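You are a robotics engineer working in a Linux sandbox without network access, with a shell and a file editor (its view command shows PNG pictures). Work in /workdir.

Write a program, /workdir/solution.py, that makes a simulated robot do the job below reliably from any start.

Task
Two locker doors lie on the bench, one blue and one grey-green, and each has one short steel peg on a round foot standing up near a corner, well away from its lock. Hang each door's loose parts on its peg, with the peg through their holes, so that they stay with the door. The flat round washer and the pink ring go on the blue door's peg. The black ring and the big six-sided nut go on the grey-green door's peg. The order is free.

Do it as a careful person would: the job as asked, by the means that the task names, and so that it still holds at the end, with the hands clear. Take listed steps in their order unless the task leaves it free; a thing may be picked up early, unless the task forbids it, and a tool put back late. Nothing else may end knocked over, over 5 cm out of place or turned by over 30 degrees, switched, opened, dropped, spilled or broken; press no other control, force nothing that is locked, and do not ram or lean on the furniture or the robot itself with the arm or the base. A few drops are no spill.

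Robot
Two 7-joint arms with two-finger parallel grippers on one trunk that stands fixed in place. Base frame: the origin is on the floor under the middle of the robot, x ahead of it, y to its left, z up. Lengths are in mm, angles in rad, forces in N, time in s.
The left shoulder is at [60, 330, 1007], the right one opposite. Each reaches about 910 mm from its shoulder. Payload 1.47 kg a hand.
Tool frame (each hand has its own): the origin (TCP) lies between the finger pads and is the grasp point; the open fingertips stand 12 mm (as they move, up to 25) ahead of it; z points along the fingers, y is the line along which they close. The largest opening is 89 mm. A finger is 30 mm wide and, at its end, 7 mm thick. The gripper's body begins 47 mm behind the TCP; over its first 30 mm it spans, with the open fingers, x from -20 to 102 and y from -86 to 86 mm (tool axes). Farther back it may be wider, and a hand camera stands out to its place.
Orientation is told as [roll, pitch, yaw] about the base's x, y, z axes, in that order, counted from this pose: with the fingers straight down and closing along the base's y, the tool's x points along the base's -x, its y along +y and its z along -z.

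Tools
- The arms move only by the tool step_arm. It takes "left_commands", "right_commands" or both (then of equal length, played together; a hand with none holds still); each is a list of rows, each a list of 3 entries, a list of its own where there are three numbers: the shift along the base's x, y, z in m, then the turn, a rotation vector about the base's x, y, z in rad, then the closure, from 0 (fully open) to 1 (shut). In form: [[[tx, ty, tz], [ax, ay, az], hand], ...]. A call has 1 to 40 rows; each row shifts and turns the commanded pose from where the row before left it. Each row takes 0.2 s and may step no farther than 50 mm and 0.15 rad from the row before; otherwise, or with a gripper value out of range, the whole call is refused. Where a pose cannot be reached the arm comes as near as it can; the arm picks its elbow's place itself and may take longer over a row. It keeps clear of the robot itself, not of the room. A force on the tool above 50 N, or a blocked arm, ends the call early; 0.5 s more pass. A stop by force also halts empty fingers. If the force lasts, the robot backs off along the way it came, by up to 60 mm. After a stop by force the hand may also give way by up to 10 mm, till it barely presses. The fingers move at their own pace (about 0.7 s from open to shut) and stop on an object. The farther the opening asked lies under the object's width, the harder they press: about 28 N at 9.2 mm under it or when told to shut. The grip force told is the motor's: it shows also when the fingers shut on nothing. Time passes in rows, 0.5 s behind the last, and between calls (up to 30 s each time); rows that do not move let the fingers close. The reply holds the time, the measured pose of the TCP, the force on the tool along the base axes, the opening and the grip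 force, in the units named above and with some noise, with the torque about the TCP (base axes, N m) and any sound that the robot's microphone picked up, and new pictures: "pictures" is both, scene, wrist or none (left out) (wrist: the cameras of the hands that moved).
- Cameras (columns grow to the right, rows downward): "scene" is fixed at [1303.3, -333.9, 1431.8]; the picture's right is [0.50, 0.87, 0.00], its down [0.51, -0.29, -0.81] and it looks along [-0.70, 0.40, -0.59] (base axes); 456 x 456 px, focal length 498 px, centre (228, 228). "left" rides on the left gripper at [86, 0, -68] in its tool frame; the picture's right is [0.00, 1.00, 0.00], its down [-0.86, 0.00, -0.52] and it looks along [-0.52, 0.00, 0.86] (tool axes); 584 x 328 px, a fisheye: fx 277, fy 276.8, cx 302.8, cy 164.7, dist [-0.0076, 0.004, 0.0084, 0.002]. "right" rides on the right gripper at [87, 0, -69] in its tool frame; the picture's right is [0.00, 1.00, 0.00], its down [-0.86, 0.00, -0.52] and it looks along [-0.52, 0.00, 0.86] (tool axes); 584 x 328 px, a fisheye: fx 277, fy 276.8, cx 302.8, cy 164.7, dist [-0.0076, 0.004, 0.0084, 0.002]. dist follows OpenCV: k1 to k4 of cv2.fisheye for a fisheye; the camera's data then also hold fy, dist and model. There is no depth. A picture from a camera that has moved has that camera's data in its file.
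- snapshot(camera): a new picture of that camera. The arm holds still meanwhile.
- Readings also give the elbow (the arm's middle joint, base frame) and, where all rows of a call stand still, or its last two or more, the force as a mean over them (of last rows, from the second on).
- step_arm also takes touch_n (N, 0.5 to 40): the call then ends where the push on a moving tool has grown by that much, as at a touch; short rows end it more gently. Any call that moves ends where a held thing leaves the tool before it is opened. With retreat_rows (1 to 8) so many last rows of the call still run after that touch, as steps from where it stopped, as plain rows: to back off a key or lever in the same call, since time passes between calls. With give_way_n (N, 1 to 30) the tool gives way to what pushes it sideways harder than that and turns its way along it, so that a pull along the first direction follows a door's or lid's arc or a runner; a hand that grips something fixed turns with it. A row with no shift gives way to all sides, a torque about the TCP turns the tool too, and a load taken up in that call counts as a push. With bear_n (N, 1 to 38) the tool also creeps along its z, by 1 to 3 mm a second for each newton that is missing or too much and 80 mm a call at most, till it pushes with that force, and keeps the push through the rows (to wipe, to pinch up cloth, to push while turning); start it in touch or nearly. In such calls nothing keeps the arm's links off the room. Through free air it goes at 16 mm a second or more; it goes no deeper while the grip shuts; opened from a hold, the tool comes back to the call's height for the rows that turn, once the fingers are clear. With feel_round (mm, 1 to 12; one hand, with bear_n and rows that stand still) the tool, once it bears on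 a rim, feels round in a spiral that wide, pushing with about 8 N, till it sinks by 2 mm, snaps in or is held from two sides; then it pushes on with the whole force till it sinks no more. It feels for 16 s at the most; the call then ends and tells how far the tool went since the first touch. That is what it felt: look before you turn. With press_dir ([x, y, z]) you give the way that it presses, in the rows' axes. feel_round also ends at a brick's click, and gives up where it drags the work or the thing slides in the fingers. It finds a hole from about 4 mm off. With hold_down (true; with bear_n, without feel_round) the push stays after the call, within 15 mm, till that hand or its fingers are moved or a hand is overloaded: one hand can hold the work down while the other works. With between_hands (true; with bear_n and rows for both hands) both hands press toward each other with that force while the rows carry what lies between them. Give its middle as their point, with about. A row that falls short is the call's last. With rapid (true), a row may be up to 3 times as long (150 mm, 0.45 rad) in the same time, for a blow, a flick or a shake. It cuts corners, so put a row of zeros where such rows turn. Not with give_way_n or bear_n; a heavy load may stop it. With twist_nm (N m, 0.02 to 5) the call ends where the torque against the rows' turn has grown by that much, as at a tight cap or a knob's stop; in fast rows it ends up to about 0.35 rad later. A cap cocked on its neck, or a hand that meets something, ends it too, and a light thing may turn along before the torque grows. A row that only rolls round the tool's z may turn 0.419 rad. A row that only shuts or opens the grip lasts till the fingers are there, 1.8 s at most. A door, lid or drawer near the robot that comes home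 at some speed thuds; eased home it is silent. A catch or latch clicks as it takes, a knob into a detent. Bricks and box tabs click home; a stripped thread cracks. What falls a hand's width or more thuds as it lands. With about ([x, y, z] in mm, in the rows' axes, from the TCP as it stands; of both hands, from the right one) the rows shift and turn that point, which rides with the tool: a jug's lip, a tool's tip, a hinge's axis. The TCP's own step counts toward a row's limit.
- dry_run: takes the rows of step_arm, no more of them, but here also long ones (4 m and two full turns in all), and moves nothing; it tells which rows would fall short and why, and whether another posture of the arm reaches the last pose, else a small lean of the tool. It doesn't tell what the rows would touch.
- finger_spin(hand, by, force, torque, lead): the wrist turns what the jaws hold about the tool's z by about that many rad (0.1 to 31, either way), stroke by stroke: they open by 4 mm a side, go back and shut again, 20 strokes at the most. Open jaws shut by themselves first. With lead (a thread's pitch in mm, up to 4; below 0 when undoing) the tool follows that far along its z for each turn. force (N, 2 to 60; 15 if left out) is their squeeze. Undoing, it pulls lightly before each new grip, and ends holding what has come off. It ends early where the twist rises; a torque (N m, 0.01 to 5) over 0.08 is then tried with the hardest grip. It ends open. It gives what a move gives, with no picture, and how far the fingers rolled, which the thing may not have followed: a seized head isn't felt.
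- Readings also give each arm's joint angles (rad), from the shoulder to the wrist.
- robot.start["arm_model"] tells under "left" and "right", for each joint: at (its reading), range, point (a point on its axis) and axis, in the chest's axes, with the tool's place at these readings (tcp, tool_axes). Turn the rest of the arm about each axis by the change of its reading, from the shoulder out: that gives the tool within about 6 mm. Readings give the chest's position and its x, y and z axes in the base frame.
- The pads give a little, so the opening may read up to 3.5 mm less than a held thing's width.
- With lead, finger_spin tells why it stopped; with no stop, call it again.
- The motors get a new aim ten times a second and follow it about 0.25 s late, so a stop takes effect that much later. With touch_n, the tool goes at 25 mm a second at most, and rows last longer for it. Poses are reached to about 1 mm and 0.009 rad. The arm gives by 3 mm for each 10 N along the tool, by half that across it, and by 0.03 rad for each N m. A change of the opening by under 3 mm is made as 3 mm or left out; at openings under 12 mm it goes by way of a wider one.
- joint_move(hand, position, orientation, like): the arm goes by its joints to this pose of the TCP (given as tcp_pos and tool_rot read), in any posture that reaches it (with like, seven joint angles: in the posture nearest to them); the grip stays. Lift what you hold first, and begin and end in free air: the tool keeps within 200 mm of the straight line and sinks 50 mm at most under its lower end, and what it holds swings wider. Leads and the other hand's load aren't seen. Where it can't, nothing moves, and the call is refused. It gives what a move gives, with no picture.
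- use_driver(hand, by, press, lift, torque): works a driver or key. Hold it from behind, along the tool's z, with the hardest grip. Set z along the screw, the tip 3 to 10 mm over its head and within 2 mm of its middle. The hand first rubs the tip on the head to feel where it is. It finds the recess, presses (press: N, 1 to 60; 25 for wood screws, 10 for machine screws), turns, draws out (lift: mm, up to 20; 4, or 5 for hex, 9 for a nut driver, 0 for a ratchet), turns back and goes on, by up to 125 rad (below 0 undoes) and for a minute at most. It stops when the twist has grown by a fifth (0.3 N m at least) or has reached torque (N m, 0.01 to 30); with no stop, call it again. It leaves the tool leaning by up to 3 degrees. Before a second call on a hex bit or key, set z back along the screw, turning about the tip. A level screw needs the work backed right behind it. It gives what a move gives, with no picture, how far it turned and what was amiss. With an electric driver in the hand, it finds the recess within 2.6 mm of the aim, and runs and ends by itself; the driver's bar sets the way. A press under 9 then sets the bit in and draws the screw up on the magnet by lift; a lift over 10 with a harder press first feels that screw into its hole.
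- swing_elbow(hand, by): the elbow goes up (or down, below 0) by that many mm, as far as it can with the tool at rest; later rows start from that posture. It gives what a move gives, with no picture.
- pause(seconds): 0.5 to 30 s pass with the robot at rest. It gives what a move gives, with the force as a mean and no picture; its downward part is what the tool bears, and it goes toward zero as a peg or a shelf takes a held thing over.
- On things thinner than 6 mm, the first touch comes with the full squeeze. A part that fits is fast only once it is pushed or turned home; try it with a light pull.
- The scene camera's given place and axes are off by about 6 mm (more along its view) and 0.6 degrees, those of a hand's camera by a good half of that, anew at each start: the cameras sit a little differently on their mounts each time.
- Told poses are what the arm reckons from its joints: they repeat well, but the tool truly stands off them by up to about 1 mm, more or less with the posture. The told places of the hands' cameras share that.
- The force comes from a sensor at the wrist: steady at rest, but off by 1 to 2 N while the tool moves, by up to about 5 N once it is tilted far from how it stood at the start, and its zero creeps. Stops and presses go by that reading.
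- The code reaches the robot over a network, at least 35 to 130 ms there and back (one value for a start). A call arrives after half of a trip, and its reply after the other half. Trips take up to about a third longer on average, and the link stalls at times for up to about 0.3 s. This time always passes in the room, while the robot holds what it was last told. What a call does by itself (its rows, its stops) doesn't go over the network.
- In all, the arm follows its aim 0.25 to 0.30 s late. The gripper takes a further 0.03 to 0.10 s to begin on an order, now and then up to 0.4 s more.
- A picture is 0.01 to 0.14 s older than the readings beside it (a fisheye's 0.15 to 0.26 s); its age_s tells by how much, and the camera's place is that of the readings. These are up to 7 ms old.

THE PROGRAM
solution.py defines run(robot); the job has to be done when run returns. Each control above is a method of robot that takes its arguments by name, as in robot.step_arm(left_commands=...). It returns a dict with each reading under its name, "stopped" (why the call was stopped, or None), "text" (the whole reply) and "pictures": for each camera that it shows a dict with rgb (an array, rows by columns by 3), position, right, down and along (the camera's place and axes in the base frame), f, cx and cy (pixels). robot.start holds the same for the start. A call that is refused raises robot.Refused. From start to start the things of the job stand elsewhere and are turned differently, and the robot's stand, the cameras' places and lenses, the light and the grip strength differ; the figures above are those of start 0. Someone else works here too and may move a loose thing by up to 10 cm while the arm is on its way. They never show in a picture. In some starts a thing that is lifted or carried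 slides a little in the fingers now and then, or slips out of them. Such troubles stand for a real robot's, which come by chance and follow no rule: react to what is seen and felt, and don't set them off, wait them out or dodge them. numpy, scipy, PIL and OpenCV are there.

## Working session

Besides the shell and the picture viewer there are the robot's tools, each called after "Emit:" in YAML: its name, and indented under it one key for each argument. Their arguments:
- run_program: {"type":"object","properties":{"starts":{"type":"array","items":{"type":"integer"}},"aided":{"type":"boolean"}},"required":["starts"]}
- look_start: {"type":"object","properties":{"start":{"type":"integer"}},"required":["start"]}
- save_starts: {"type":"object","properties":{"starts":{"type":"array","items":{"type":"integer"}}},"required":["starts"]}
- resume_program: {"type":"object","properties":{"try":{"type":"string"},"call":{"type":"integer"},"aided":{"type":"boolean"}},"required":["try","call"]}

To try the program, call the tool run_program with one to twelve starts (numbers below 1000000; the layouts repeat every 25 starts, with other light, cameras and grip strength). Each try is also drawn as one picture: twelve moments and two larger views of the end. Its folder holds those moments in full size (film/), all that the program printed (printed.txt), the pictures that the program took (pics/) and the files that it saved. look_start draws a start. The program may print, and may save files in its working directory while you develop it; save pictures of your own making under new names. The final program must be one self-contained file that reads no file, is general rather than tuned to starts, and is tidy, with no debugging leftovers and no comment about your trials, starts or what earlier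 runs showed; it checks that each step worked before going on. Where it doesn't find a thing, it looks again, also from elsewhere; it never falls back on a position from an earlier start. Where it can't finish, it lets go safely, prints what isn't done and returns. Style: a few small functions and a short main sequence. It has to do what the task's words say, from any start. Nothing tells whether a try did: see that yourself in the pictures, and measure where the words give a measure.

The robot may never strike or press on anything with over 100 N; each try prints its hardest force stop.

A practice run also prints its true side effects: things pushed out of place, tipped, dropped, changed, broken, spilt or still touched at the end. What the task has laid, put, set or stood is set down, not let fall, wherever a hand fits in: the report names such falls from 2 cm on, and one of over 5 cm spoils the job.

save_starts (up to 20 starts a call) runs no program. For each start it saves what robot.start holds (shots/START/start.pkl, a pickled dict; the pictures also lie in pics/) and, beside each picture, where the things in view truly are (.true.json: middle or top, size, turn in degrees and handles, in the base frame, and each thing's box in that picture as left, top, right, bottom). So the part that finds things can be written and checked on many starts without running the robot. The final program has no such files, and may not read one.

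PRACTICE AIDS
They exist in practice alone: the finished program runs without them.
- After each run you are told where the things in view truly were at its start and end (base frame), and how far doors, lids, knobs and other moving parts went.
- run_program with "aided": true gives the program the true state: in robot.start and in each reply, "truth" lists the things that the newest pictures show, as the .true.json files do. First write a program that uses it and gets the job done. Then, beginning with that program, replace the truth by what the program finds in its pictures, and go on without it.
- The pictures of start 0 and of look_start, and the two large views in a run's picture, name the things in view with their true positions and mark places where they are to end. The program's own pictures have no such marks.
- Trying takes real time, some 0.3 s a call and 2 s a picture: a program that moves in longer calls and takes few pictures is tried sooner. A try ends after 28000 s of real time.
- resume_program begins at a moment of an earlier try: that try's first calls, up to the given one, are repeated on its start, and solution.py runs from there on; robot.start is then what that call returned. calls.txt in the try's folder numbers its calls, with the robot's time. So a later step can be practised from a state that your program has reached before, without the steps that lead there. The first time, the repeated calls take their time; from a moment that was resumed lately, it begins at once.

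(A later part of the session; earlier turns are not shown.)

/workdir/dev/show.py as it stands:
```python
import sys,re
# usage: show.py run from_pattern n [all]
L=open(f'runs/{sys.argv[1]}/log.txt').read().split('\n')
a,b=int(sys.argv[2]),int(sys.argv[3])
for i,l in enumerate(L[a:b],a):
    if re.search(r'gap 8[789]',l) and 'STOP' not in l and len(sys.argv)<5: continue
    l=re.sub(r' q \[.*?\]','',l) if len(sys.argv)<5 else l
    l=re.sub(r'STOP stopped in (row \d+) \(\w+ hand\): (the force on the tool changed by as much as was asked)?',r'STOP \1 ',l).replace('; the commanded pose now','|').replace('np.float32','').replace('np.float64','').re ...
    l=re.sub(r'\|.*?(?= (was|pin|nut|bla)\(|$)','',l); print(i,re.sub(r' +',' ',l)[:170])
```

Emit:
run_program:
  starts: [100,103,107,110,111,112,114,115,116,117,119,102]
  aided: false

```text
start 100: the program ran to its end; ended at 402 s after 202 calls; force stops 0; side effects: none; picture: runs/026_start100/film.png
truly, at the start (base frame, mm): washer middle [722.0, 383.0, 781.0], turned 85.0 degrees; blue locker door's stay stud middle [754.0, 145.0, 796.0], turned -90.0 degrees; handle ring middle [624.0, 8.0, 786.0], turned -152.0 degrees; black handle ring middle [850.0, -165.0, 786.0], turned -94.0 degrees; teal locker door's stay stud middle [754.0, -325.0, 796.0], turned -90.0 degrees; big nut middle [692.0, -120.0, 786.0], turned -154.0 degrees; near latch rod of the blue locker door middle [756.0, -13.0, 793.0], slid to 0.0 (shut 0.0, open 16.0)
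truly, at the end (base frame, mm): washer middle [754.0, 144.0, 796.0], turned 64.0 degrees; blue locker door's stay stud middle [754.0, 145.0, 796.0], turned -90.0 degrees; handle ring middle [755.0, 145.0, 804.0], turned -148.0 degrees; black handle ring middle [756.0, -323.0, 801.0], turned -122.0 degrees; big nut middle [756.0, -323.0, 801.0], turned 118.0 degrees; near latch rod of the teal locker door middle [756.0, -483.0, 793.0], slid to 0.0 (shut 0.0, open 16.0)
truly, parts that move: near latch rod of the blue locker door slides from 0 (shut) to 16 (open) mm: 0 at the start, 0 to 0 on the way, 0 at the end; near latch rod of the teal locker door slides from 0 (shut) to 16 (open) mm: 0 at the start, 0 to 0 on the way, 0 at the end; middle bench drawer slides from 0 (shut) to 328 (open) mm: 0 at the start, 0 to 0 on the way, 0 at the end; right bench drawer slides from 0 (shut) to 328 (open) mm: 0 at the start, 0 to 0 on the way, 0 at the end; far latch rod of the teal locker door slides from 0 (shut) to 16 (open) mm: 0 at the start, 0 to 0 on the way, 0 at the end; latch spindle of the blue locker door turns from 0 (shut) to 60 (open) degrees: 0 at the start, 0 to 0 on the way, 0 at the end; far latch rod of the blue locker door slides from 0 (shut) to 16 (open) mm: -0 at the start, -0 to -0 on the way, 0 at the end; left bench drawer slides from 0 (shut) to 328 (open) mm: 0 at the start, 0 to 0 on the way, 0 at the end
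Setback with the black ring: it has to be taken by its flats.

start 103: the program ran to its end; ended at 941 s after 498 calls; force stops 0; side effects: none; picture: runs/026_start103/film.png
truly, at the start (base frame, mm): washer middle [691.0, 162.0, 781.0], turned -142.0 degrees; blue locker door's stay stud middle [620.0, 53.0, 796.0], turned -90.0 degrees; handle ring middle [583.0, -253.0, 786.0], turned 119.0 degrees; black handle ring middle [929.0, -218.0, 786.0], turned -167.0 degrees; teal locker door's stay stud middle [620.0, -417.0, 796.0], turned -90.0 degrees; big nut middle [500.0, -285.0, 786.0], turned -174.0 degrees; near latch rod of the blue locker door middle [622.0, -105.0, 793.0], slid to 0.0 (shut 0.0, open 16.0)
truly, at the end (base frame, mm): washer middle [620.0, 53.0, 796.0], turned -172.0 degrees; blue locker door's stay stud middle [620.0, 53.0, 796.0], turned -90.0 degrees; handle ring middle [619.0, 52.0, 804.0], turned 155.0 degrees; black handle ring middle [966.0, -208.0, 786.0], turned -64.0 degrees; teal locker door's stay stud middle [620.0, -417.0, 796.0], turned -90.0 degrees; big nut middle [620.0, -418.0, 801.0], turned 111.0 degrees; slotted screw middle [660.0, -547.0, 822.0], turned 90.0 degrees; near latch rod of the teal locker door middle [622.0, -575.0, 793.0], slid to -0.0 (shut 0.0, open 16.0); lock cover middle [760.0, -547.0, 804.0], turned -90.0 degrees; teal locker door middle [760.0, -502.0, 795.0], turned -90.0 degrees
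truly, parts that move: near latch rod of the blue locker door slides from 0 (shut) to 16 (open) mm: 0 at the start, 0 to 0 on the way, 0 at the end; near latch rod of the teal locker door slides from 0 (shut) to 16 (open) mm: 0 at the start, 0 to 0 on the way, -0 at the end; middle bench drawer slides from 0 (shut) to 328 (open) mm: 0 at the start, 0 to 0 on the way, 0 at the end; right bench drawer slides from 0 (shut) to 328 (open) mm: 0 at the start, 0 to 0 on the way, 0 at the end; far latch rod of the teal locker door slides from 0 (shut) to 16 (open) mm: 0 at the start, 0 to 0 on the way, -0 at the end; latch spindle of the blue locker door turns from 0 (shut) to 60 (open) degrees: 0 at the start, 0 to 0 on the way, 0 at the end; far latch rod of the blue locker door slides from 0 (shut) to 16 (open) mm: -0 at the start, -0 to -0 on the way, 0 at the end; nuts drawer slides from 0 (shut) to 131 (open) mm: 0 at the start, 0 to 0 on the way, 0 at the end
Setback with the nut: the fingers did not get it.
Setback with the black ring: it did not come up with the fingers.
Setback with the black ring: it had to be drawn nearer.
Setback with the black ring: the right hand fell short of its goal.
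Setback with the black ring: the right hand fell short of its goal.
Setback with the black ring: the right hand fell short of its goal.
Setback with the black ring: the right hand fell short of its goal.
Setback with the black ring: the right hand fell short of its goal.
Setback with the black ring: the right hand fell short of its goal.
Setback with the black ring: the right hand fell short of its goal.
Setback with the black ring: it had to be drawn nearer.
Setback with the black ring: it had to be drawn nearer.
Setback with the black ring: the right hand fell short of its goal.
Setback with the black ring: the right hand fell short of its goal.
Setback with the black ring: the right hand fell short of its goal.
Setback with the black ring: the right hand fell short of its goal.
Setback with the black ring: the right hand fell short of its goal.
The black ring is NOT seen on the grey-green door's peg.

start 107: the program ran to its end; ended at 500 s after 254 calls; force stops 0; side effects: none; picture: runs/026_start107/film.png
truly, at the start (base frame, mm): washer middle [589.0, 397.0, 781.0], turned 175.0 degrees; blue locker door's stay stud middle [620.0, 101.0, 796.0], turned -90.0 degrees; handle ring middle [703.0, -176.0, 786.0], turned 114.0 degrees; black handle ring middle [797.0, -225.0, 786.0], turned -64.0 degrees; teal locker door's stay stud middle [620.0, -369.0, 796.0], turned -90.0 degrees; big nut middle [631.0, -243.0, 786.0], turned -151.0 degrees; near latch rod of the blue locker door middle [622.0, -57.0, 793.0], slid to 0.0 (shut 0.0, open 16.0); slotted screw middle [660.0, -499.0, 822.0], turned 90.0 degrees; near latch rod of the teal locker door middle [622.0, -527.0, 793.0], slid to 0.0 (shut 0.0, open 16.0); blue locker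 door middle [760.0, 16.0, 795.0], turned -90.0 degrees; latch spindle of the blue locker door middle [760.0, -29.0, 809.0], turned to 0.0 degrees (shut 0.0, open 60.0); teal locker door middle [760.0, -454.0, 795.0], turned -90.0 degrees; lock cover middle [760.0, -499.0, 804.0], turned -90.0 degrees
truly, at the end (base frame, mm): washer middle [618.0, 102.0, 796.0], turned 144.0 degrees; blue locker door's stay stud middle [620.0, 101.0, 796.0], turned -90.0 degrees; handle ring middle [616.0, 103.0, 804.0], turned 98.0 degrees; black handle ring middle [621.0, -367.0, 801.0], turned -67.0 degrees; teal locker door's stay stud middle [620.0, -369.0, 796.0], turned -90.0 degrees; big nut middle [621.0, -367.0, 801.0], turned 173.0 degrees; near latch rod of the teal locker door middle [622.0, -527.0, 793.0], slid to 0.0 (shut 0.0, open 16.0); slotted screw middle [660.0, -499.0, 822.0], turned 90.0 degrees; lock cover middle [760.0, -499.0, 804.0], turned -90.0 degrees; teal locker door middle [760.0, -454.0, 795.0], turned -90.0 degrees; right bench drawer middle [640.0, -684.0, 650.0], slid to 0.0 (shut 0.0, open 328.0)
truly, parts that move: near latch rod of the blue locker door slides from 0 (shut) to 16 (open) mm: 0 at the start, 0 to 0 on the way, -0 at the end; near latch rod of the teal locker door slides from 0 (shut) to 16 (open) mm: 0 at the start, 0 to 0 on the way, 0 at the end; latch spindle of the blue locker door turns from 0 (shut) to 60 (open) degrees: 0 at the start, 0 to 0 on the way, -0 at the end; right bench drawer slides from 0 (shut) to 328 (open) mm: 0 at the start, 0 to 0 on the way, 0 at the end; far latch rod of the teal locker door slides from 0 (shut) to 16 (open) mm: 0 at the start, 0 to 0 on the way, 0 at the end; middle bench drawer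 slides from 0 (shut) to 328 (open) mm: 0 at the start, 0 to 0 on the way, 0 at the end; far latch rod of the blue locker door slides from 0 (shut) to 16 (open) mm: -0 at the start, -0 to -0 on the way, -0 at the end; left bench drawer slides from 0 (shut) to 328 (open) mm: 0 at the start, 0 to 0 on the way, 0 at the end
Setback with the black ring: it has to be taken by its flats.
Setback with the black ring: it has to be taken by its flats.

start 110: the program ran to its end; ended at 412 s after 209 calls; force stops 0; side effects: none; picture: runs/026_start110/film.png
truly, at the start (base frame, mm): washer middle [618.0, 264.0, 781.0], turned -118.0 degrees; blue locker door's stay stud middle [670.0, 97.0, 796.0], turned -90.0 degrees; handle ring middle [643.0, -177.0, 786.0], turned -20.0 degrees; black handle ring middle [808.0, -179.0, 786.0], turned -75.0 degrees; teal locker door's stay stud middle [670.0, -373.0, 796.0], turned -90.0 degrees; big nut middle [604.0, -275.0, 786.0], turned -126.0 degrees
truly, at the end (base frame, mm): washer middle [669.0, 98.0, 796.0], turned -133.0 degrees; blue locker door's stay stud middle [670.0, 97.0, 796.0], turned -90.0 degrees; handle ring middle [669.0, 98.0, 804.0], turned -63.0 degrees; black handle ring middle [672.0, -371.0, 801.0], turned -128.0 degrees; teal locker door's stay stud middle [670.0, -373.0, 796.0], turned -90.0 degrees; big nut middle [672.0, -371.0, 801.0], turned 172.0 degrees; near latch rod of the teal locker door middle [672.0, -531.0, 793.0], slid to 0.0 (shut 0.0, open 16.0); slotted screw middle [710.0, -503.0, 822.0], turned 90.0 degrees; lock cover middle [810.0, -503.0, 804.0], turned -90.0 degrees; teal locker door middle [810.0, -458.0, 795.0], turned -90.0 degrees
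truly, parts that move: near latch rod of the teal locker door slides from 0 (shut) to 16 (open) mm: 0 at the start, 0 to 0 on the way, 0 at the end; right bench drawer slides from 0 (shut) to 328 (open) mm: 0 at the start, 0 to 0 on the way, 0 at the end; near latch rod of the blue locker door slides from 0 (shut) to 16 (open) mm: 0 at the start, 0 to 0 on the way, -0 at the end; middle bench drawer slides from 0 (shut) to 328 (open) mm: 0 at the start, 0 to 0 on the way, 0 at the end; far latch rod of the teal locker door slides from 0 (shut) to 16 (open) mm: 0 at the start, 0 to 0 on the way, 0 at the end; latch spindle of the blue locker door turns from 0 (shut) to 60 (open) degrees: 0 at the start, 0 to 0 on the way, -0 at the end; far latch rod of the blue locker door slides from 0 (shut) to 16 (open) mm: -0 at the start, -0 to -0 on the way, -0 at the end; left bench drawer slides from 0 (shut) to 328 (open) mm: 0 at the start, 0 to 0 on the way, 0 at the end
Setback with the black ring: it has to be taken by its flats.

start 111: the program ran to its end; ended at 486 s after 247 calls; force stops 0; side effects: none; picture: runs/026_start111/film.png
truly, at the start (base frame, mm): washer middle [734.0, 435.0, 781.0], turned -100.0 degrees; blue locker door's stay stud middle [670.0, 162.0, 796.0], turned -90.0 degrees; handle ring middle [685.0, -193.0, 786.0], turned -17.0 degrees; black handle ring middle [860.0, -134.0, 786.0], turned 75.0 degrees; teal locker door's stay stud middle [670.0, -308.0, 796.0], turned -90.0 degrees; big nut middle [569.0, -172.0, 786.0], turned -131.0 degrees; near latch rod of the blue locker door middle [672.0, 4.0, 793.0], slid to 0.0 (shut 0.0, open 16.0); slotted screw middle [710.0, -438.0, 822.0], turned 90.0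 degrees; near latch rod of the teal locker door middle [672.0, -466.0, 793.0], slid to 0.0 (shut 0.0, open 16.0); latch spindle of the blue locker door middle [810.0, 32.0, 809.0], turned to 0.0 degrees (shut 0.0, open 60.0); blue locker door middle [810.0, 77.0, 795.0], turned -90.0 degrees; lock cover middle [810.0, -438.0, 804.0], turned -90.0 degrees; teal locker door middle [810.0, -393.0, 795.0], turned -90.0 degrees
truly, at the end (base frame, mm): washer middle [670.0, 161.0, 796.0], turned -129.0 degrees; blue locker door's stay stud middle [670.0, 162.0, 796.0], turned -90.0 degrees; handle ring middle [669.0, 161.0, 804.0], turned 39.0 degrees; black handle ring middle [670.0, -306.0, 801.0], turned 57.0 degrees; teal locker door's stay stud middle [670.0, -308.0, 796.0], turned -90.0 degrees; big nut middle [670.0, -306.0, 801.0], turned -123.0 degrees; near latch rod of the teal locker door middle [672.0, -466.0, 793.0], slid to 0.0 (shut 0.0, open 16.0); slotted screw middle [710.0, -438.0, 822.0], turned 90.0 degrees; lock cover middle [810.0, -438.0, 804.0], turned -90.0 degrees; teal locker door middle [810.0, -393.0, 795.0], turned -90.0 degrees
truly, parts that move: near latch rod of the blue locker door slides from 0 (shut) to 16 (open) mm: 0 at the start, 0 to 0 on the way, 0 at the end; near latch rod of the teal locker door slides from 0 (shut) to 16 (open) mm: 0 at the start, 0 to 0 on the way, 0 at the end; latch spindle of the blue locker door turns from 0 (shut) to 60 (open) degrees: 0 at the start, 0 to 0 on the way, 0 at the end; right bench drawer slides from 0 (shut) to 328 (open) mm: 0 at the start, 0 to 0 on the way, 0 at the end; far latch rod of the teal locker door slides from 0 (shut) to 16 (open) mm: 0 at the start, 0 to 0 on the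 way, 0 at the end; middle bench drawer slides from 0 (shut) to 328 (open) mm: 0 at the start, 0 to 0 on the way, 0 at the end; far latch rod of the blue locker door slides from 0 (shut) to 16 (open) mm: -0 at the start, -0 to -0 on the way, 0 at the end; left bench drawer slides from 0 (shut) to 328 (open) mm: 0 at the start, 0 to 0 on the way, 0 at the end
Setback with the washer: it did not come up with the fingers.
Setback with the washer: the fingers did not get it.
Setback with the nut: it did not come up with the fingers.

start 112: the program ran to its end; ended at 612 s after 311 calls; force stops 0; side effects: none; picture: runs/026_start112/film.png
truly, at the start (base frame, mm): washer middle [670.0, 274.0, 781.0], turned 128.0 degrees; blue locker door's stay stud middle [620.0, 140.0, 796.0], turned -90.0 degrees; handle ring middle [707.0, -203.0, 786.0], turned -55.0 degrees; black handle ring middle [800.0, -166.0, 786.0], turned -150.0 degrees; teal locker door's stay stud middle [620.0, -330.0, 796.0], turned -90.0 degrees; big nut middle [505.0, -148.0, 786.0], turned -125.0 degrees; near latch rod of the blue locker door middle [622.0, -18.0, 793.0], slid to 0.0 (shut 0.0, open 16.0); latch spindle of the blue locker door middle [760.0, 10.0, 809.0], turned to 0.0 degrees (shut 0.0, open 60.0); blue locker door middle [760.0, 55.0, 795.0], turned -90.0 degrees; slotted screw middle [660.0, -460.0, 822.0], turned 90.0 degrees
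truly, at the end (base frame, mm): washer middle [620.0, 139.0, 796.0], turned 3.0 degrees; blue locker door's stay stud middle [620.0, 140.0, 796.0], turned -90.0 degrees; handle ring middle [621.0, 140.0, 804.0], turned -20.0 degrees; black handle ring middle [622.0, -328.0, 801.0], turned 177.0 degrees; teal locker door's stay stud middle [620.0, -330.0, 796.0], turned -90.0 degrees; big nut middle [622.0, -328.0, 801.0], turned -123.0 degrees; near latch rod of the teal locker door middle [622.0, -488.0, 793.0], slid to 0.0 (shut 0.0, open 16.0); slotted screw middle [660.0, -460.0, 822.0], turned 90.0 degrees; lock cover middle [760.0, -460.0, 804.0], turned -90.0 degrees; teal locker door middle [760.0, -415.0, 795.0], turned -90.0 degrees
truly, parts that move: near latch rod of the blue locker door slides from 0 (shut) to 16 (open) mm: 0 at the start, 0 to 0 on the way, 0 at the end; latch spindle of the blue locker door turns from 0 (shut) to 60 (open) degrees: 0 at the start, 0 to 0 on the way, 0 at the end; near latch rod of the teal locker door slides from 0 (shut) to 16 (open) mm: 0 at the start, 0 to 0 on the way, 0 at the end; middle bench drawer slides from 0 (shut) to 328 (open) mm: 0 at the start, 0 to 0 on the way, 0 at the end; right bench drawer slides from 0 (shut) to 328 (open) mm: 0 at the start, 0 to 0 on the way, 0 at the end; far latch rod of the teal locker door slides from 0 (shut) to 16 (open) mm: 0 at the start, 0 to 0 on the way, 0 at the end; far latch rod of the blue locker door slides from 0 (shut) to 16 (open) mm: -0 at the start, -0 to -0 on the way, 0 at the end; left bench drawer slides from 0 (shut) to 328 (open) mm: 0 at the start, 0 to 0 on the way, 0 at the end
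Setback with the washer: stopped in row 4 (left hand): the held thing left the tool.
Setback with the washer: it lay on something and may be held askew.
Setback with the washer: stopped in row 3 (left hand): the held thing left the tool.
Setback with the nut: the fingers did not get it.
Setback with the black ring: it has to be taken by its flats.

start 114: the program ran to its end; ended at 445 s after 219 calls; force stops 0; side effects: none; picture: runs/026_start114/film.png
truly, at the start (base frame, mm): washer middle [677.0, 497.0, 781.0], turned -70.0 degrees; blue locker door's stay stud middle [670.0, 126.0, 796.0], turned -90.0 degrees; handle ring middle [628.0, -158.0, 786.0], turned 172.0 degrees; black handle ring middle [857.0, -237.0, 786.0], turned 35.0 degrees; teal locker door's stay stud middle [670.0, -344.0, 796.0], turned -90.0 degrees; big nut middle [667.0, -246.0, 786.0], turned 46.0 degrees; near latch rod of the blue locker door middle [672.0, -32.0, 793.0], slid to 0.0 (shut 0.0, open 16.0); latch spindle of the blue locker door middle [810.0, -4.0, 809.0], turned to 0.0 degrees (shut 0.0, open 60.0); blue locker door middle [810.0, 41.0, 795.0], turned -90.0 degrees
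truly, at the end (base frame, mm): washer middle [670.0, 126.0, 796.0], turned -103.0 degrees; blue locker door's stay stud middle [670.0, 126.0, 796.0], turned -90.0 degrees; handle ring middle [671.0, 127.0, 804.0], turned -166.0 degrees; black handle ring middle [671.0, -347.0, 801.0], turned -9.0 degrees; teal locker door's stay stud middle [670.0, -344.0, 796.0], turned -90.0 degrees; big nut middle [671.0, -347.0, 801.0], turned 111.0 degrees; near latch rod of the teal locker door middle [672.0, -502.0, 793.0], slid to 0.0 (shut 0.0, open 16.0); slotted screw middle [710.0, -474.0, 822.0], turned 90.0 degrees; lock cover middle [810.0, -474.0, 804.0], turned -90.0 degrees; teal locker door middle [810.0, -429.0, 795.0], turned -90.0 degrees
truly, parts that move: near latch rod of the blue locker door slides from 0 (shut) to 16 (open) mm: 0 at the start, 0 to 0 on the way, -0 at the end; latch spindle of the blue locker door turns from 0 (shut) to 60 (open) degrees: 0 at the start, 0 to 0 on the way, -0 at the end; near latch rod of the teal locker door slides from 0 (shut) to 16 (open) mm: 0 at the start, 0 to 0 on the way, 0 at the end; middle bench drawer slides from 0 (shut) to 328 (open) mm: 0 at the start, 0 to 0 on the way, 0 at the end; far latch rod of the teal locker door slides from 0 (shut) to 16 (open) mm: 0 at the start, 0 to 0 on the way, -0 at the end; far latch rod of the blue locker door slides from 0 (shut) to 16 (open) mm: -0 at the start, -0 to -0 on the way, -0 at the end; left bench drawer slides from 0 (shut) to 328 (open) mm: 0 at the start, 0 to 0 on the way, 0 at the end; vice jaw slides from 0 (shut) to 80 (open) mm: 0 at the start, 0 to 0 on the way, 0 at the end
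Setback with the black ring: it has to be taken by its flats.

start 115: the program ran to its end; ended at 563 s after 304 calls; force stops 0; side effects: none; picture: runs/026_start115/film.png
truly, at the start (base frame, mm): washer middle [578.0, 538.0, 781.0], turned -172.0 degrees; blue locker door's stay stud middle [559.0, 145.0, 796.0], turned -90.0 degrees; handle ring middle [621.0, -137.0, 786.0], turned 53.0 degrees; black handle ring middle [765.0, -173.0, 786.0], turned -78.0 degrees; teal locker door's stay stud middle [559.0, -325.0, 796.0], turned -90.0 degrees; big nut middle [597.0, -230.0, 786.0], turned 62.0 degrees; near latch rod of the blue locker door middle [561.0, -13.0, 793.0], slid to 0.0 (shut 0.0, open 16.0); near latch rod of the teal locker door middle [561.0, -483.0, 793.0], slid to 0.0 (shut 0.0, open 16.0); teal locker door middle [699.0, -410.0, 795.0], turned -90.0 degrees; lock cover middle [699.0, -455.0, 804.0], turned -90.0 degrees; latch spindle of the blue locker door middle [699.0, 15.0, 809.0], turned to 0.0 degrees (shut 0.0, open 60.0); blue locker door middle [699.0, 60.0, 795.0], turned -90.0 degrees
truly, at the end (base frame, mm): washer middle [559.0, 145.0, 796.0], turned -147.0 degrees; blue locker door's stay stud middle [559.0, 145.0, 796.0], turned -90.0 degrees; handle ring middle [560.0, 146.0, 804.0], turned 103.0 degrees; black handle ring middle [560.0, -323.0, 801.0], turned -123.0 degrees; teal locker door's stay stud middle [559.0, -325.0, 796.0], turned -90.0 degrees; big nut middle [560.0, -323.0, 801.0], turned 117.0 degrees; slotted screw middle [599.0, -455.0, 822.0], turned 90.0 degrees; near latch rod of the teal locker door middle [561.0, -483.0, 793.0], slid to 0.0 (shut 0.0, open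 16.0); lock cover middle [699.0, -455.0, 804.0], turned -90.0 degrees; teal locker door middle [699.0, -410.0, 795.0], turned -90.0 degrees; hardwood block middle [779.0, -635.0, 805.0], turned -177.0 degrees; punch middle [799.0, -735.0, 791.0], turned -3.0 degrees; right bench drawer middle [640.0, -684.0, 650.0], slid to 0.0 (shut 0.0, open 328.0); far latch rod of the teal locker door middle [837.0, -483.0, 793.0], slid to 0.0 (shut 0.0, open 16.0)
truly, parts that move: near latch rod of the blue locker door slides from 0 (shut) to 16 (open) mm: 0 at the start, 0 to 0 on the way, 0 at the end; near latch rod of the teal locker door slides from 0 (shut) to 16 (open) mm: 0 at the start, 0 to 0 on the way, 0 at the end; latch spindle of the blue locker door turns from 0 (shut) to 60 (open) degrees: 0 at the start, 0 to 0 on the way, -0 at the end; right bench drawer slides from 0 (shut) to 328 (open) mm: 0 at the start, 0 to 0 on the way, 0 at the end; far latch rod of the teal locker door slides from 0 (shut) to 16 (open) mm: 0 at the start, 0 to 0 on the way, 0 at the end; middle bench drawer slides from 0 (shut) to 328 (open) mm: 0 at the start, 0 to 0 on the way, 0 at the end; far latch rod of the blue locker door slides from 0 (shut) to 16 (open) mm: -0 at the start, -0 to -0 on the way, -0 at the end; left bench drawer slides from 0 (shut) to 328 (open) mm: 0 at the start, 0 to 0 on the way, 0 at the end
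Setback with the washer: it did not come up with the fingers.
Setback with the washer: it did not come up with the fingers.
Setback with the washer: stopped in row 7 (left hand): the held thing left the tool.
Setback with the nut: there was no room for the fingers.
Setback with the black ring: it has to be taken by its flats.

start 116: the program ran to its end; ended at 824 s after 421 calls; force stops 0; side effects: big nut tipped; big nut on the floor; big nut was dropped, not set down; picture: runs/026_start116/film.png
truly, at the start (base frame, mm): washer middle [635.0, 392.0, 781.0], turned 53.0 degrees; blue locker door's stay stud middle [608.0, 95.0, 796.0], turned -90.0 degrees; handle ring middle [615.0, -187.0, 786.0], turned -34.0 degrees; black handle ring middle [895.0, -244.0, 786.0], turned -105.0 degrees; teal locker door's stay stud middle [608.0, -375.0, 796.0], turned -90.0 degrees; big nut middle [771.0, -226.0, 786.0], turned 107.0 degrees; near latch rod of the blue locker door middle [610.0, -63.0, 793.0], slid to 0.0 (shut 0.0, open 16.0)
truly, at the end (base frame, mm): blue locker door's stay stud middle [608.0, 95.0, 796.0], turned -90.0 degrees; handle ring middle [608.0, 94.0, 804.0], turned -51.0 degrees; black handle ring middle [607.0, -374.0, 801.0], turned -127.0 degrees; teal locker door's stay stud middle [608.0, -375.0, 796.0], turned -90.0 degrees; near latch rod of the teal locker door middle [610.0, -533.0, 793.0], slid to 0.0 (shut 0.0, open 16.0); slotted screw middle [648.0, -505.0, 822.0], turned 90.0 degrees; lock cover middle [748.0, -505.0, 804.0], turned -90.0 degrees; teal locker door middle [748.0, -460.0, 795.0], turned -90.0 degrees
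truly, parts that move: near latch rod of the blue locker door slides from 0 (shut) to 16 (open) mm: 0 at the start, 0 to 0 on the way, 0 at the end; near latch rod of the teal locker door slides from 0 (shut) to 16 (open) mm: 0 at the start, 0 to 0 on the way, 0 at the end; far latch rod of the teal locker door slides from 0 (shut) to 16 (open) mm: 0 at the start, 0 to 0 on the way, 0 at the end; middle bench drawer slides from 0 (shut) to 328 (open) mm: 0 at the start, 0 to 0 on the way, -0 at the end; latch spindle of the blue locker door turns from 0 (shut) to 60 (open) degrees: 0 at the start, 0 to 0 on the way, 0 at the end; far latch rod of the blue locker door slides from 0 (shut) to 16 (open) mm: -0 at the start, -0 to -0 on the way, 0 at the end; left bench drawer slides from 0 (shut) to 328 (open) mm: 0 at the start, 0 to 0 on the way, 0 at the end; vice jaw slides from 0 (shut) to 80 (open) mm: 0 at the start, 0 to 0 on the way, 0 at the end
Setback with the nut: stopped in row 5 (right hand): the held thing left the tool.
Setback with the nut: there was no room for the fingers.
Setback with the nut: it did not come up with the fingers.
Setback with the nut: it did not come up with the fingers.
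Setback with the nut: it was not found.
Setback with the nut: it was not found.
Setback with the nut: it was not found.
The nut is NOT seen on the grey-green door's peg.

start 117: the program ran to its end; ended at 436 s after 228 calls; force stops 0; side effects: none; picture: runs/026_start117/film.png
truly, at the start (base frame, mm): washer middle [619.0, 511.0, 781.0], turned 55.0 degrees; blue locker door's stay stud middle [620.0, 144.0, 796.0], turned -90.0 degrees; handle ring middle [703.0, -206.0, 786.0], turned 33.0 degrees; black handle ring middle [831.0, -156.0, 786.0], turned -28.0 degrees; teal locker door's stay stud middle [620.0, -326.0, 796.0], turned -90.0 degrees; big nut middle [525.0, -129.0, 786.0], turned -82.0 degrees; near latch rod of the blue locker door middle [622.0, -14.0, 793.0], slid to 0.0 (shut 0.0, open 16.0); blue locker door middle [760.0, 59.0, 795.0], turned -90.0 degrees; latch spindle of the blue locker door middle [760.0, 14.0, 809.0], turned to 0.0 degrees (shut 0.0, open 60.0); slotted screw middle [660.0, -456.0, 822.0], turned 90.0 degrees; left bench drawer middle [641.0, 353.0, 650.0], slid to 0.0 (shut 0.0, open 328.0)
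truly, at the end (base frame, mm): washer middle [620.0, 144.0, 796.0], turned 23.0 degrees; blue locker door's stay stud middle [620.0, 144.0, 796.0], turned -90.0 degrees; handle ring middle [620.0, 145.0, 804.0], turned 61.0 degrees; black handle ring middle [621.0, -324.0, 801.0], turned -63.0 degrees; teal locker door's stay stud middle [620.0, -326.0, 796.0], turned -90.0 degrees; big nut middle [621.0, -324.0, 801.0], turned -63.0 degrees; near latch rod of the teal locker door middle [622.0, -484.0, 793.0], slid to 0.0 (shut 0.0, open 16.0); slotted screw middle [660.0, -456.0, 822.0], turned 90.0 degrees; lock cover middle [760.0, -456.0, 804.0], turned -90.0 degrees; teal locker door middle [760.0, -411.0, 795.0], turned -90.0 degrees; right bench drawer middle [640.0, -634.0, 650.0], slid to 0.0 (shut 0.0, open 328.0); left bench drawer middle [641.0, 353.0, 650.0], slid to 0.0 (shut 0.0, open 328.0)
truly, parts that move: near latch rod of the blue locker door slides from 0 (shut) to 16 (open) mm: 0 at the start, 0 to 0 on the way, 0 at the end; latch spindle of the blue locker door turns from 0 (shut) to 60 (open) degrees: 0 at the start, 0 to 0 on the way, 0 at the end; left bench drawer slides from 0 (shut) to 328 (open) mm: 0 at the start, 0 to 0 on the way, 0 at the end; near latch rod of the teal locker door slides from 0 (shut) to 16 (open) mm: 0 at the start, 0 to 0 on the way, 0 at the end; right bench drawer slides from 0 (shut) to 328 (open) mm: 0 at the start, 0 to 0 on the way, 0 at the end; far latch rod of the teal locker door slides from 0 (shut) to 16 (open) mm: 0 at the start, 0 to 0 on the way, 0 at the end; middle bench drawer slides from 0 (shut) to 328 (open) mm: 0 at the start, 0 to 0 on the way, 0 at the end; far latch rod of the blue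 locker door slides from 0 (shut) to 16 (open) mm: -0 at the start, -0 to -0 on the way, 0 at the end
Setback with the washer: it did not come up with the fingers.
Setback with the black ring: it has to be taken by its flats.

start 119: the program ran to its end; ended at 498 s after 249 calls; force stops 0; side effects: none; picture: runs/026_start119/film.png
truly, at the start (base frame, mm): washer middle [646.0, 394.0, 781.0], turned 101.0 degrees; blue locker door's stay stud middle [665.0, 145.0, 796.0], turned -90.0 degrees; handle ring middle [758.0, -170.0, 786.0], turned 56.0 degrees; black handle ring middle [913.0, -171.0, 786.0], turned -59.0 degrees; teal locker door's stay stud middle [665.0, -325.0, 796.0], turned -90.0 degrees; big nut middle [639.0, -161.0, 786.0], turned 101.0 degrees; near latch rod of the blue locker door middle [667.0, -13.0, 793.0], slid to 0.0 (shut 0.0, open 16.0); near latch rod of the teal locker door middle [667.0, -483.0, 793.0], slid to 0.0 (shut 0.0, open 16.0); teal locker door middle [805.0, -410.0, 795.0], turned -90.0 degrees; middle bench drawer middle [740.0, -190.0, 650.0], slid to 0.0 (shut 0.0, open 328.0); lock cover middle [805.0, -455.0, 804.0], turned -90.0 degrees; latch spindle of the blue locker door middle [805.0, 15.0, 809.0], turned to 0.0 degrees (shut 0.0, open 60.0)
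truly, at the end (base frame, mm): washer middle [664.0, 145.0, 796.0], turned 95.0 degrees; blue locker door's stay stud middle [665.0, 145.0, 796.0], turned -90.0 degrees; handle ring middle [665.0, 145.0, 804.0], turned 82.0 degrees; black handle ring middle [666.0, -322.0, 801.0], turned -64.0 degrees; teal locker door's stay stud middle [665.0, -325.0, 796.0], turned -90.0 degrees; big nut middle [666.0, -322.0, 801.0], turned 116.0 degrees; near latch rod of the teal locker door middle [667.0, -483.0, 793.0], slid to 0.0 (shut 0.0, open 16.0); slotted screw middle [705.0, -455.0, 822.0], turned 90.0 degrees; lock cover middle [805.0, -455.0, 804.0], turned -90.0 degrees; teal locker door middle [805.0, -410.0, 795.0], turned -90.0 degrees
truly, parts that move: near latch rod of the blue locker door slides from 0 (shut) to 16 (open) mm: 0 at the start, 0 to 0 on the way, 0 at the end; near latch rod of the teal locker door slides from 0 (shut) to 16 (open) mm: 0 at the start, 0 to 0 on the way, 0 at the end; middle bench drawer slides from 0 (shut) to 328 (open) mm: 0 at the start, 0 to 0 on the way, 0 at the end; latch spindle of the blue locker door turns from 0 (shut) to 60 (open) degrees: 0 at the start, 0 to 0 on the way, 0 at the end; far latch rod of the teal locker door slides from 0 (shut) to 16 (open) mm: 0 at the start, 0 to 0 on the way, 0 at the end; right bench drawer slides from 0 (shut) to 328 (open) mm: 0 at the start, 0 to 0 on the way, 0 at the end; far latch rod of the blue locker door slides from 0 (shut) to 16 (open) mm: -0 at the start, -0 to -0 on the way, 0 at the end; left bench drawer slides from 0 (shut) to 328 (open) mm: 0 at the start, 0 to 0 on the way, 0 at the end
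Setback with the washer: stopped in row 6 (left hand): the held thing left the tool.
Setback with the washer: it lay on something and may be held askew.

start 102: the program ran to its end; ended at 405 s after 208 calls; force stops 0; side effects: none; picture: runs/026_start102/film.png
truly, at the start (base frame, mm): washer middle [532.0, 281.0, 781.0], turned 55.0 degrees; blue locker door's stay stud middle [655.0, 145.0, 796.0], turned -90.0 degrees; handle ring middle [655.0, -182.0, 786.0], turned 6.0 degrees; black handle ring middle [897.0, -198.0, 786.0], turned 122.0 degrees; teal locker door's stay stud middle [655.0, -325.0, 796.0], turned -90.0 degrees; big nut middle [686.0, -129.0, 786.0], turned -2.0 degrees; near latch rod of the blue locker door middle [657.0, -13.0, 793.0], slid to 0.0 (shut 0.0, open 16.0)
truly, at the end (base frame, mm): washer middle [654.0, 146.0, 796.0], turned 51.0 degrees; blue locker door's stay stud middle [655.0, 145.0, 796.0], turned -90.0 degrees; handle ring middle [655.0, 147.0, 804.0], turned 39.0 degrees; black handle ring middle [656.0, -323.0, 801.0], turned 119.0 degrees; teal locker door's stay stud middle [655.0, -325.0, 796.0], turned -90.0 degrees; big nut middle [656.0, -323.0, 801.0], turned -1.0 degrees; near latch rod of the teal locker door middle [657.0, -483.0, 793.0], slid to 0.0 (shut 0.0, open 16.0); slotted screw middle [695.0, -455.0, 822.0], turned 90.0 degrees; lock cover middle [795.0, -455.0, 804.0], turned -90.0 degrees; teal locker door middle [795.0, -410.0, 795.0], turned -90.0 degrees; right bench drawer middle [640.0, -684.0, 650.0], slid to 0.0 (shut 0.0, open 328.0)
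truly, parts that move: near latch rod of the blue locker door slides from 0 (shut) to 16 (open) mm: 0 at the start, 0 to 0 on the way, -0 at the end; near latch rod of the teal locker door slides from 0 (shut) to 16 (open) mm: 0 at the start, 0 to 0 on the way, 0 at the end; right bench drawer slides from 0 (shut) to 328 (open) mm: 0 at the start, 0 to 0 on the way, 0 at the end; far latch rod of the teal locker door slides from 0 (shut) to 16 (open) mm: 0 at the start, 0 to 0 on the way, 0 at the end; middle bench drawer slides from 0 (shut) to 328 (open) mm: 0 at the start, 0 to 0 on the way, 0 at the end; far latch rod of the blue locker door slides from 0 (shut) to 16 (open) mm: -0 at the start, -0 to -0 on the way, -0 at the end; latch spindle of the blue locker door turns from 0 (shut) to 60 (open) degrees: 0 at the start, 0 to 0 on the way, -0 at the end; left bench drawer slides from 0 (shut) to 328 (open) mm: 0 at the start, 0 to 0 on the way, 0 at the end
Setback with the washer: the fingers did not get it.
```

```bash
cd /workdir; n=$(grep -n "PICK black ring" runs/026_start103/log.txt | head -1 | cut -d: -f1); python3 dev/show.py 026_start103 $((n-2)) $((n+110)) | grep -v "LET_GO\|PRINT\|  see " | cut -c1-150
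```

```text
320 INSPECT -> [929.05 -219.58 790.65]
321 PICK black ring grey-green
322 PLAN_GRASP [929.05 -219.58 790.65] [619.87 -418.06 795.47]
323 PLAN_GRASP -> [920.61 -220.65 806.69 0.13 0.85]
325  360.3 r tcp [920.6 -221.2 861.5] rot [0.0 0.85 -3.01] gap 49.0 F [0.4 -0.6 0.1] 
326  366.4 r tcp [920.4 -221.4 822.9] rot [0.0 0.85 -3.01] gap 49.0 F [0.3 -0.9 0.9] STOP row 27 
327  367.8 r tcp [920.4 -221.3 823.0] rot [0.0 0.85 -3.01] gap 49.0 F [0.1 -0.7 0.3] PIC61 
328  369.1 r tcp [920.3 -220.9 857.9] rot [0.0 0.85 -3.01] gap 49.0 F [0.4 -0.4 -0.2] 
329 SET_ASIDE black ring [929.05 -219.58 790.65]
330 BARE_SPOT [929.05 -219.58 790.65]
331 BARE_SPOT -> [853.33 -247.0 828.0]
332 PLAN_GRASP [929.05 -219.58 792.0] [853.33 -247.0 828.0]
333 PLAN_GRASP -> [910.83 -235.76 804.07 0.73 1.15]
334  372.6 r tcp [910.6 -235.9 859.0] rot [0.0 1.15 -2.42] gap 49.0 F [0.2 -0.3 -0.3] 
335  373.5 r tcp [910.7 -235.8 859.1] rot [0.0 1.15 -2.42] gap 49.0 F [0.1 -0.5 -0.2] 
336  381.7 r tcp [910.8 -235.7 803.0] rot [0.0 1.15 -2.42] gap 49.0 F [0.2 -0.4 0.2] STOP row 38 
337  382.6 r tcp [910.7 -235.6 803.6] rot [0.0 1.15 -2.42] gap 49.0 F [0.0 -0.6 -0.1] 
338  383.8 r tcp [910.5 -235.6 804.5] rot [0.0 1.15 -2.42] gap 0.0 F [0.1 -0.3 -0.3] 
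339 LIFT
340  385.3 r tcp [910.6 -235.7 853.3] rot [0.0 1.15 -2.42] gap 0.0 F [0.0 -0.7 -0.7] 
341 LIFT SETBACK it did not come up with the fingers
342 SET_ASIDE SETBACK it did not come up with the fingers
343 PICK SETBACK it did not come up with the fingers
346  386.5 r tcp [910.7 -235.9 853.6] rot [0.0 1.15 -2.42] gap 0.0 F [0.1 -0.8 -0.4] 
347  387.4 r tcp [910.8 -236.0 855.0] rot [0.0 1.15 -2.42] gap 0.0 F [-0.1 -0.5 -0.6] 
349  389.0 r tcp [911.1 -235.6 989.7] rot [0.0 1.15 -2.42] gap 0.0 F [-0.1 -0.3 -0.1] 
350  392.3 r tcp [450.0 -519.8 1019.8] rot [0.0 -0.0 -3.14] gap 0.0 F [0.4 -0.5 0.3] 
351 INSPECT black ring [922.97 -225.29 792.0]
357 INSPECT SETBACK the black ring is not where it was expected
364 LIKELY_PLACES black ring [792.0 812.0 832.0]
365 LIKELY_PLACES -> [[967.0 -209.0 792.0]]
366 INSPECT black ring [966.56 -209.19 792.0]
375 INSPECT -> [966.05 -209.15 790.77]
376 PICK black ring grey-green
377 PLAN_GRASP [966.05 -209.15 790.77] [619.87 -418.06 795.47]
378 PLAN_GRASP -> None
379 DRAG black ring [966.05 -209.15 790.77]
386  432.9 r tcp [946.5 -211.1 858.5] rot [0.0 1.15 -3.0] gap 0.0 F [0.6 -1.0 0.5] 
387  434.5 r tcp [946.3 -212.1 857.0] rot [0.0 1.15 -3.0] gap 0.0 F [0.7 -0.9 0.2] 
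388  439.4 r tcp [891.9 -235.6 855.7] rot [0.0 1.15 -3.0] gap 0.0 F [0.7 -0.9 0.4] 
389 DRAG -> None
390 PICK SETBACK it had to be drawn nearer
393  440.6 r tcp [891.9 -235.4 855.5] rot [0.0 1.15 -3.0] gap 0.0 F [0.7 -0.9 0.4] 
394  441.4 r tcp [891.9 -235.4 855.5] rot [0.0 1.15 -3.0] gap 0.0 F [0.8 -0.9 0.3] 
396  443.0 r tcp [891.1 -235.3 989.4] rot [0.0 1.15 -3.0] gap 0.0 F [1.0 -1.5 0.1] 
397  447.1 r tcp [450.8 -519.3 1020.2] rot [-0.0 0.0 3.14] gap 0.0 F [0.8 -0.5 0.2] 
398 INSPECT black ring [907.98 -233.29 792.0]
404 INSPECT SETBACK the black ring is not where it was expected
411 LIKELY_PLACES black ring [792.0 812.0 832.0]
412 LIKELY_PLACES -> [[965.0 -209.0 792.0] [944.0 -217.0 832.0]]
413 INSPECT black ring [964.94 -208.68 792.0]
422 INSPECT -> [966.35 -209.4 790.69]
423 PICK black ring grey-green
424 PLAN_GRASP [966.35 -209.4 790.69] [619.87 -418.06 795.47]
425 PLAN_GRASP -> None
426 DRAG black ring [966.35 -209.4 790.69]
```

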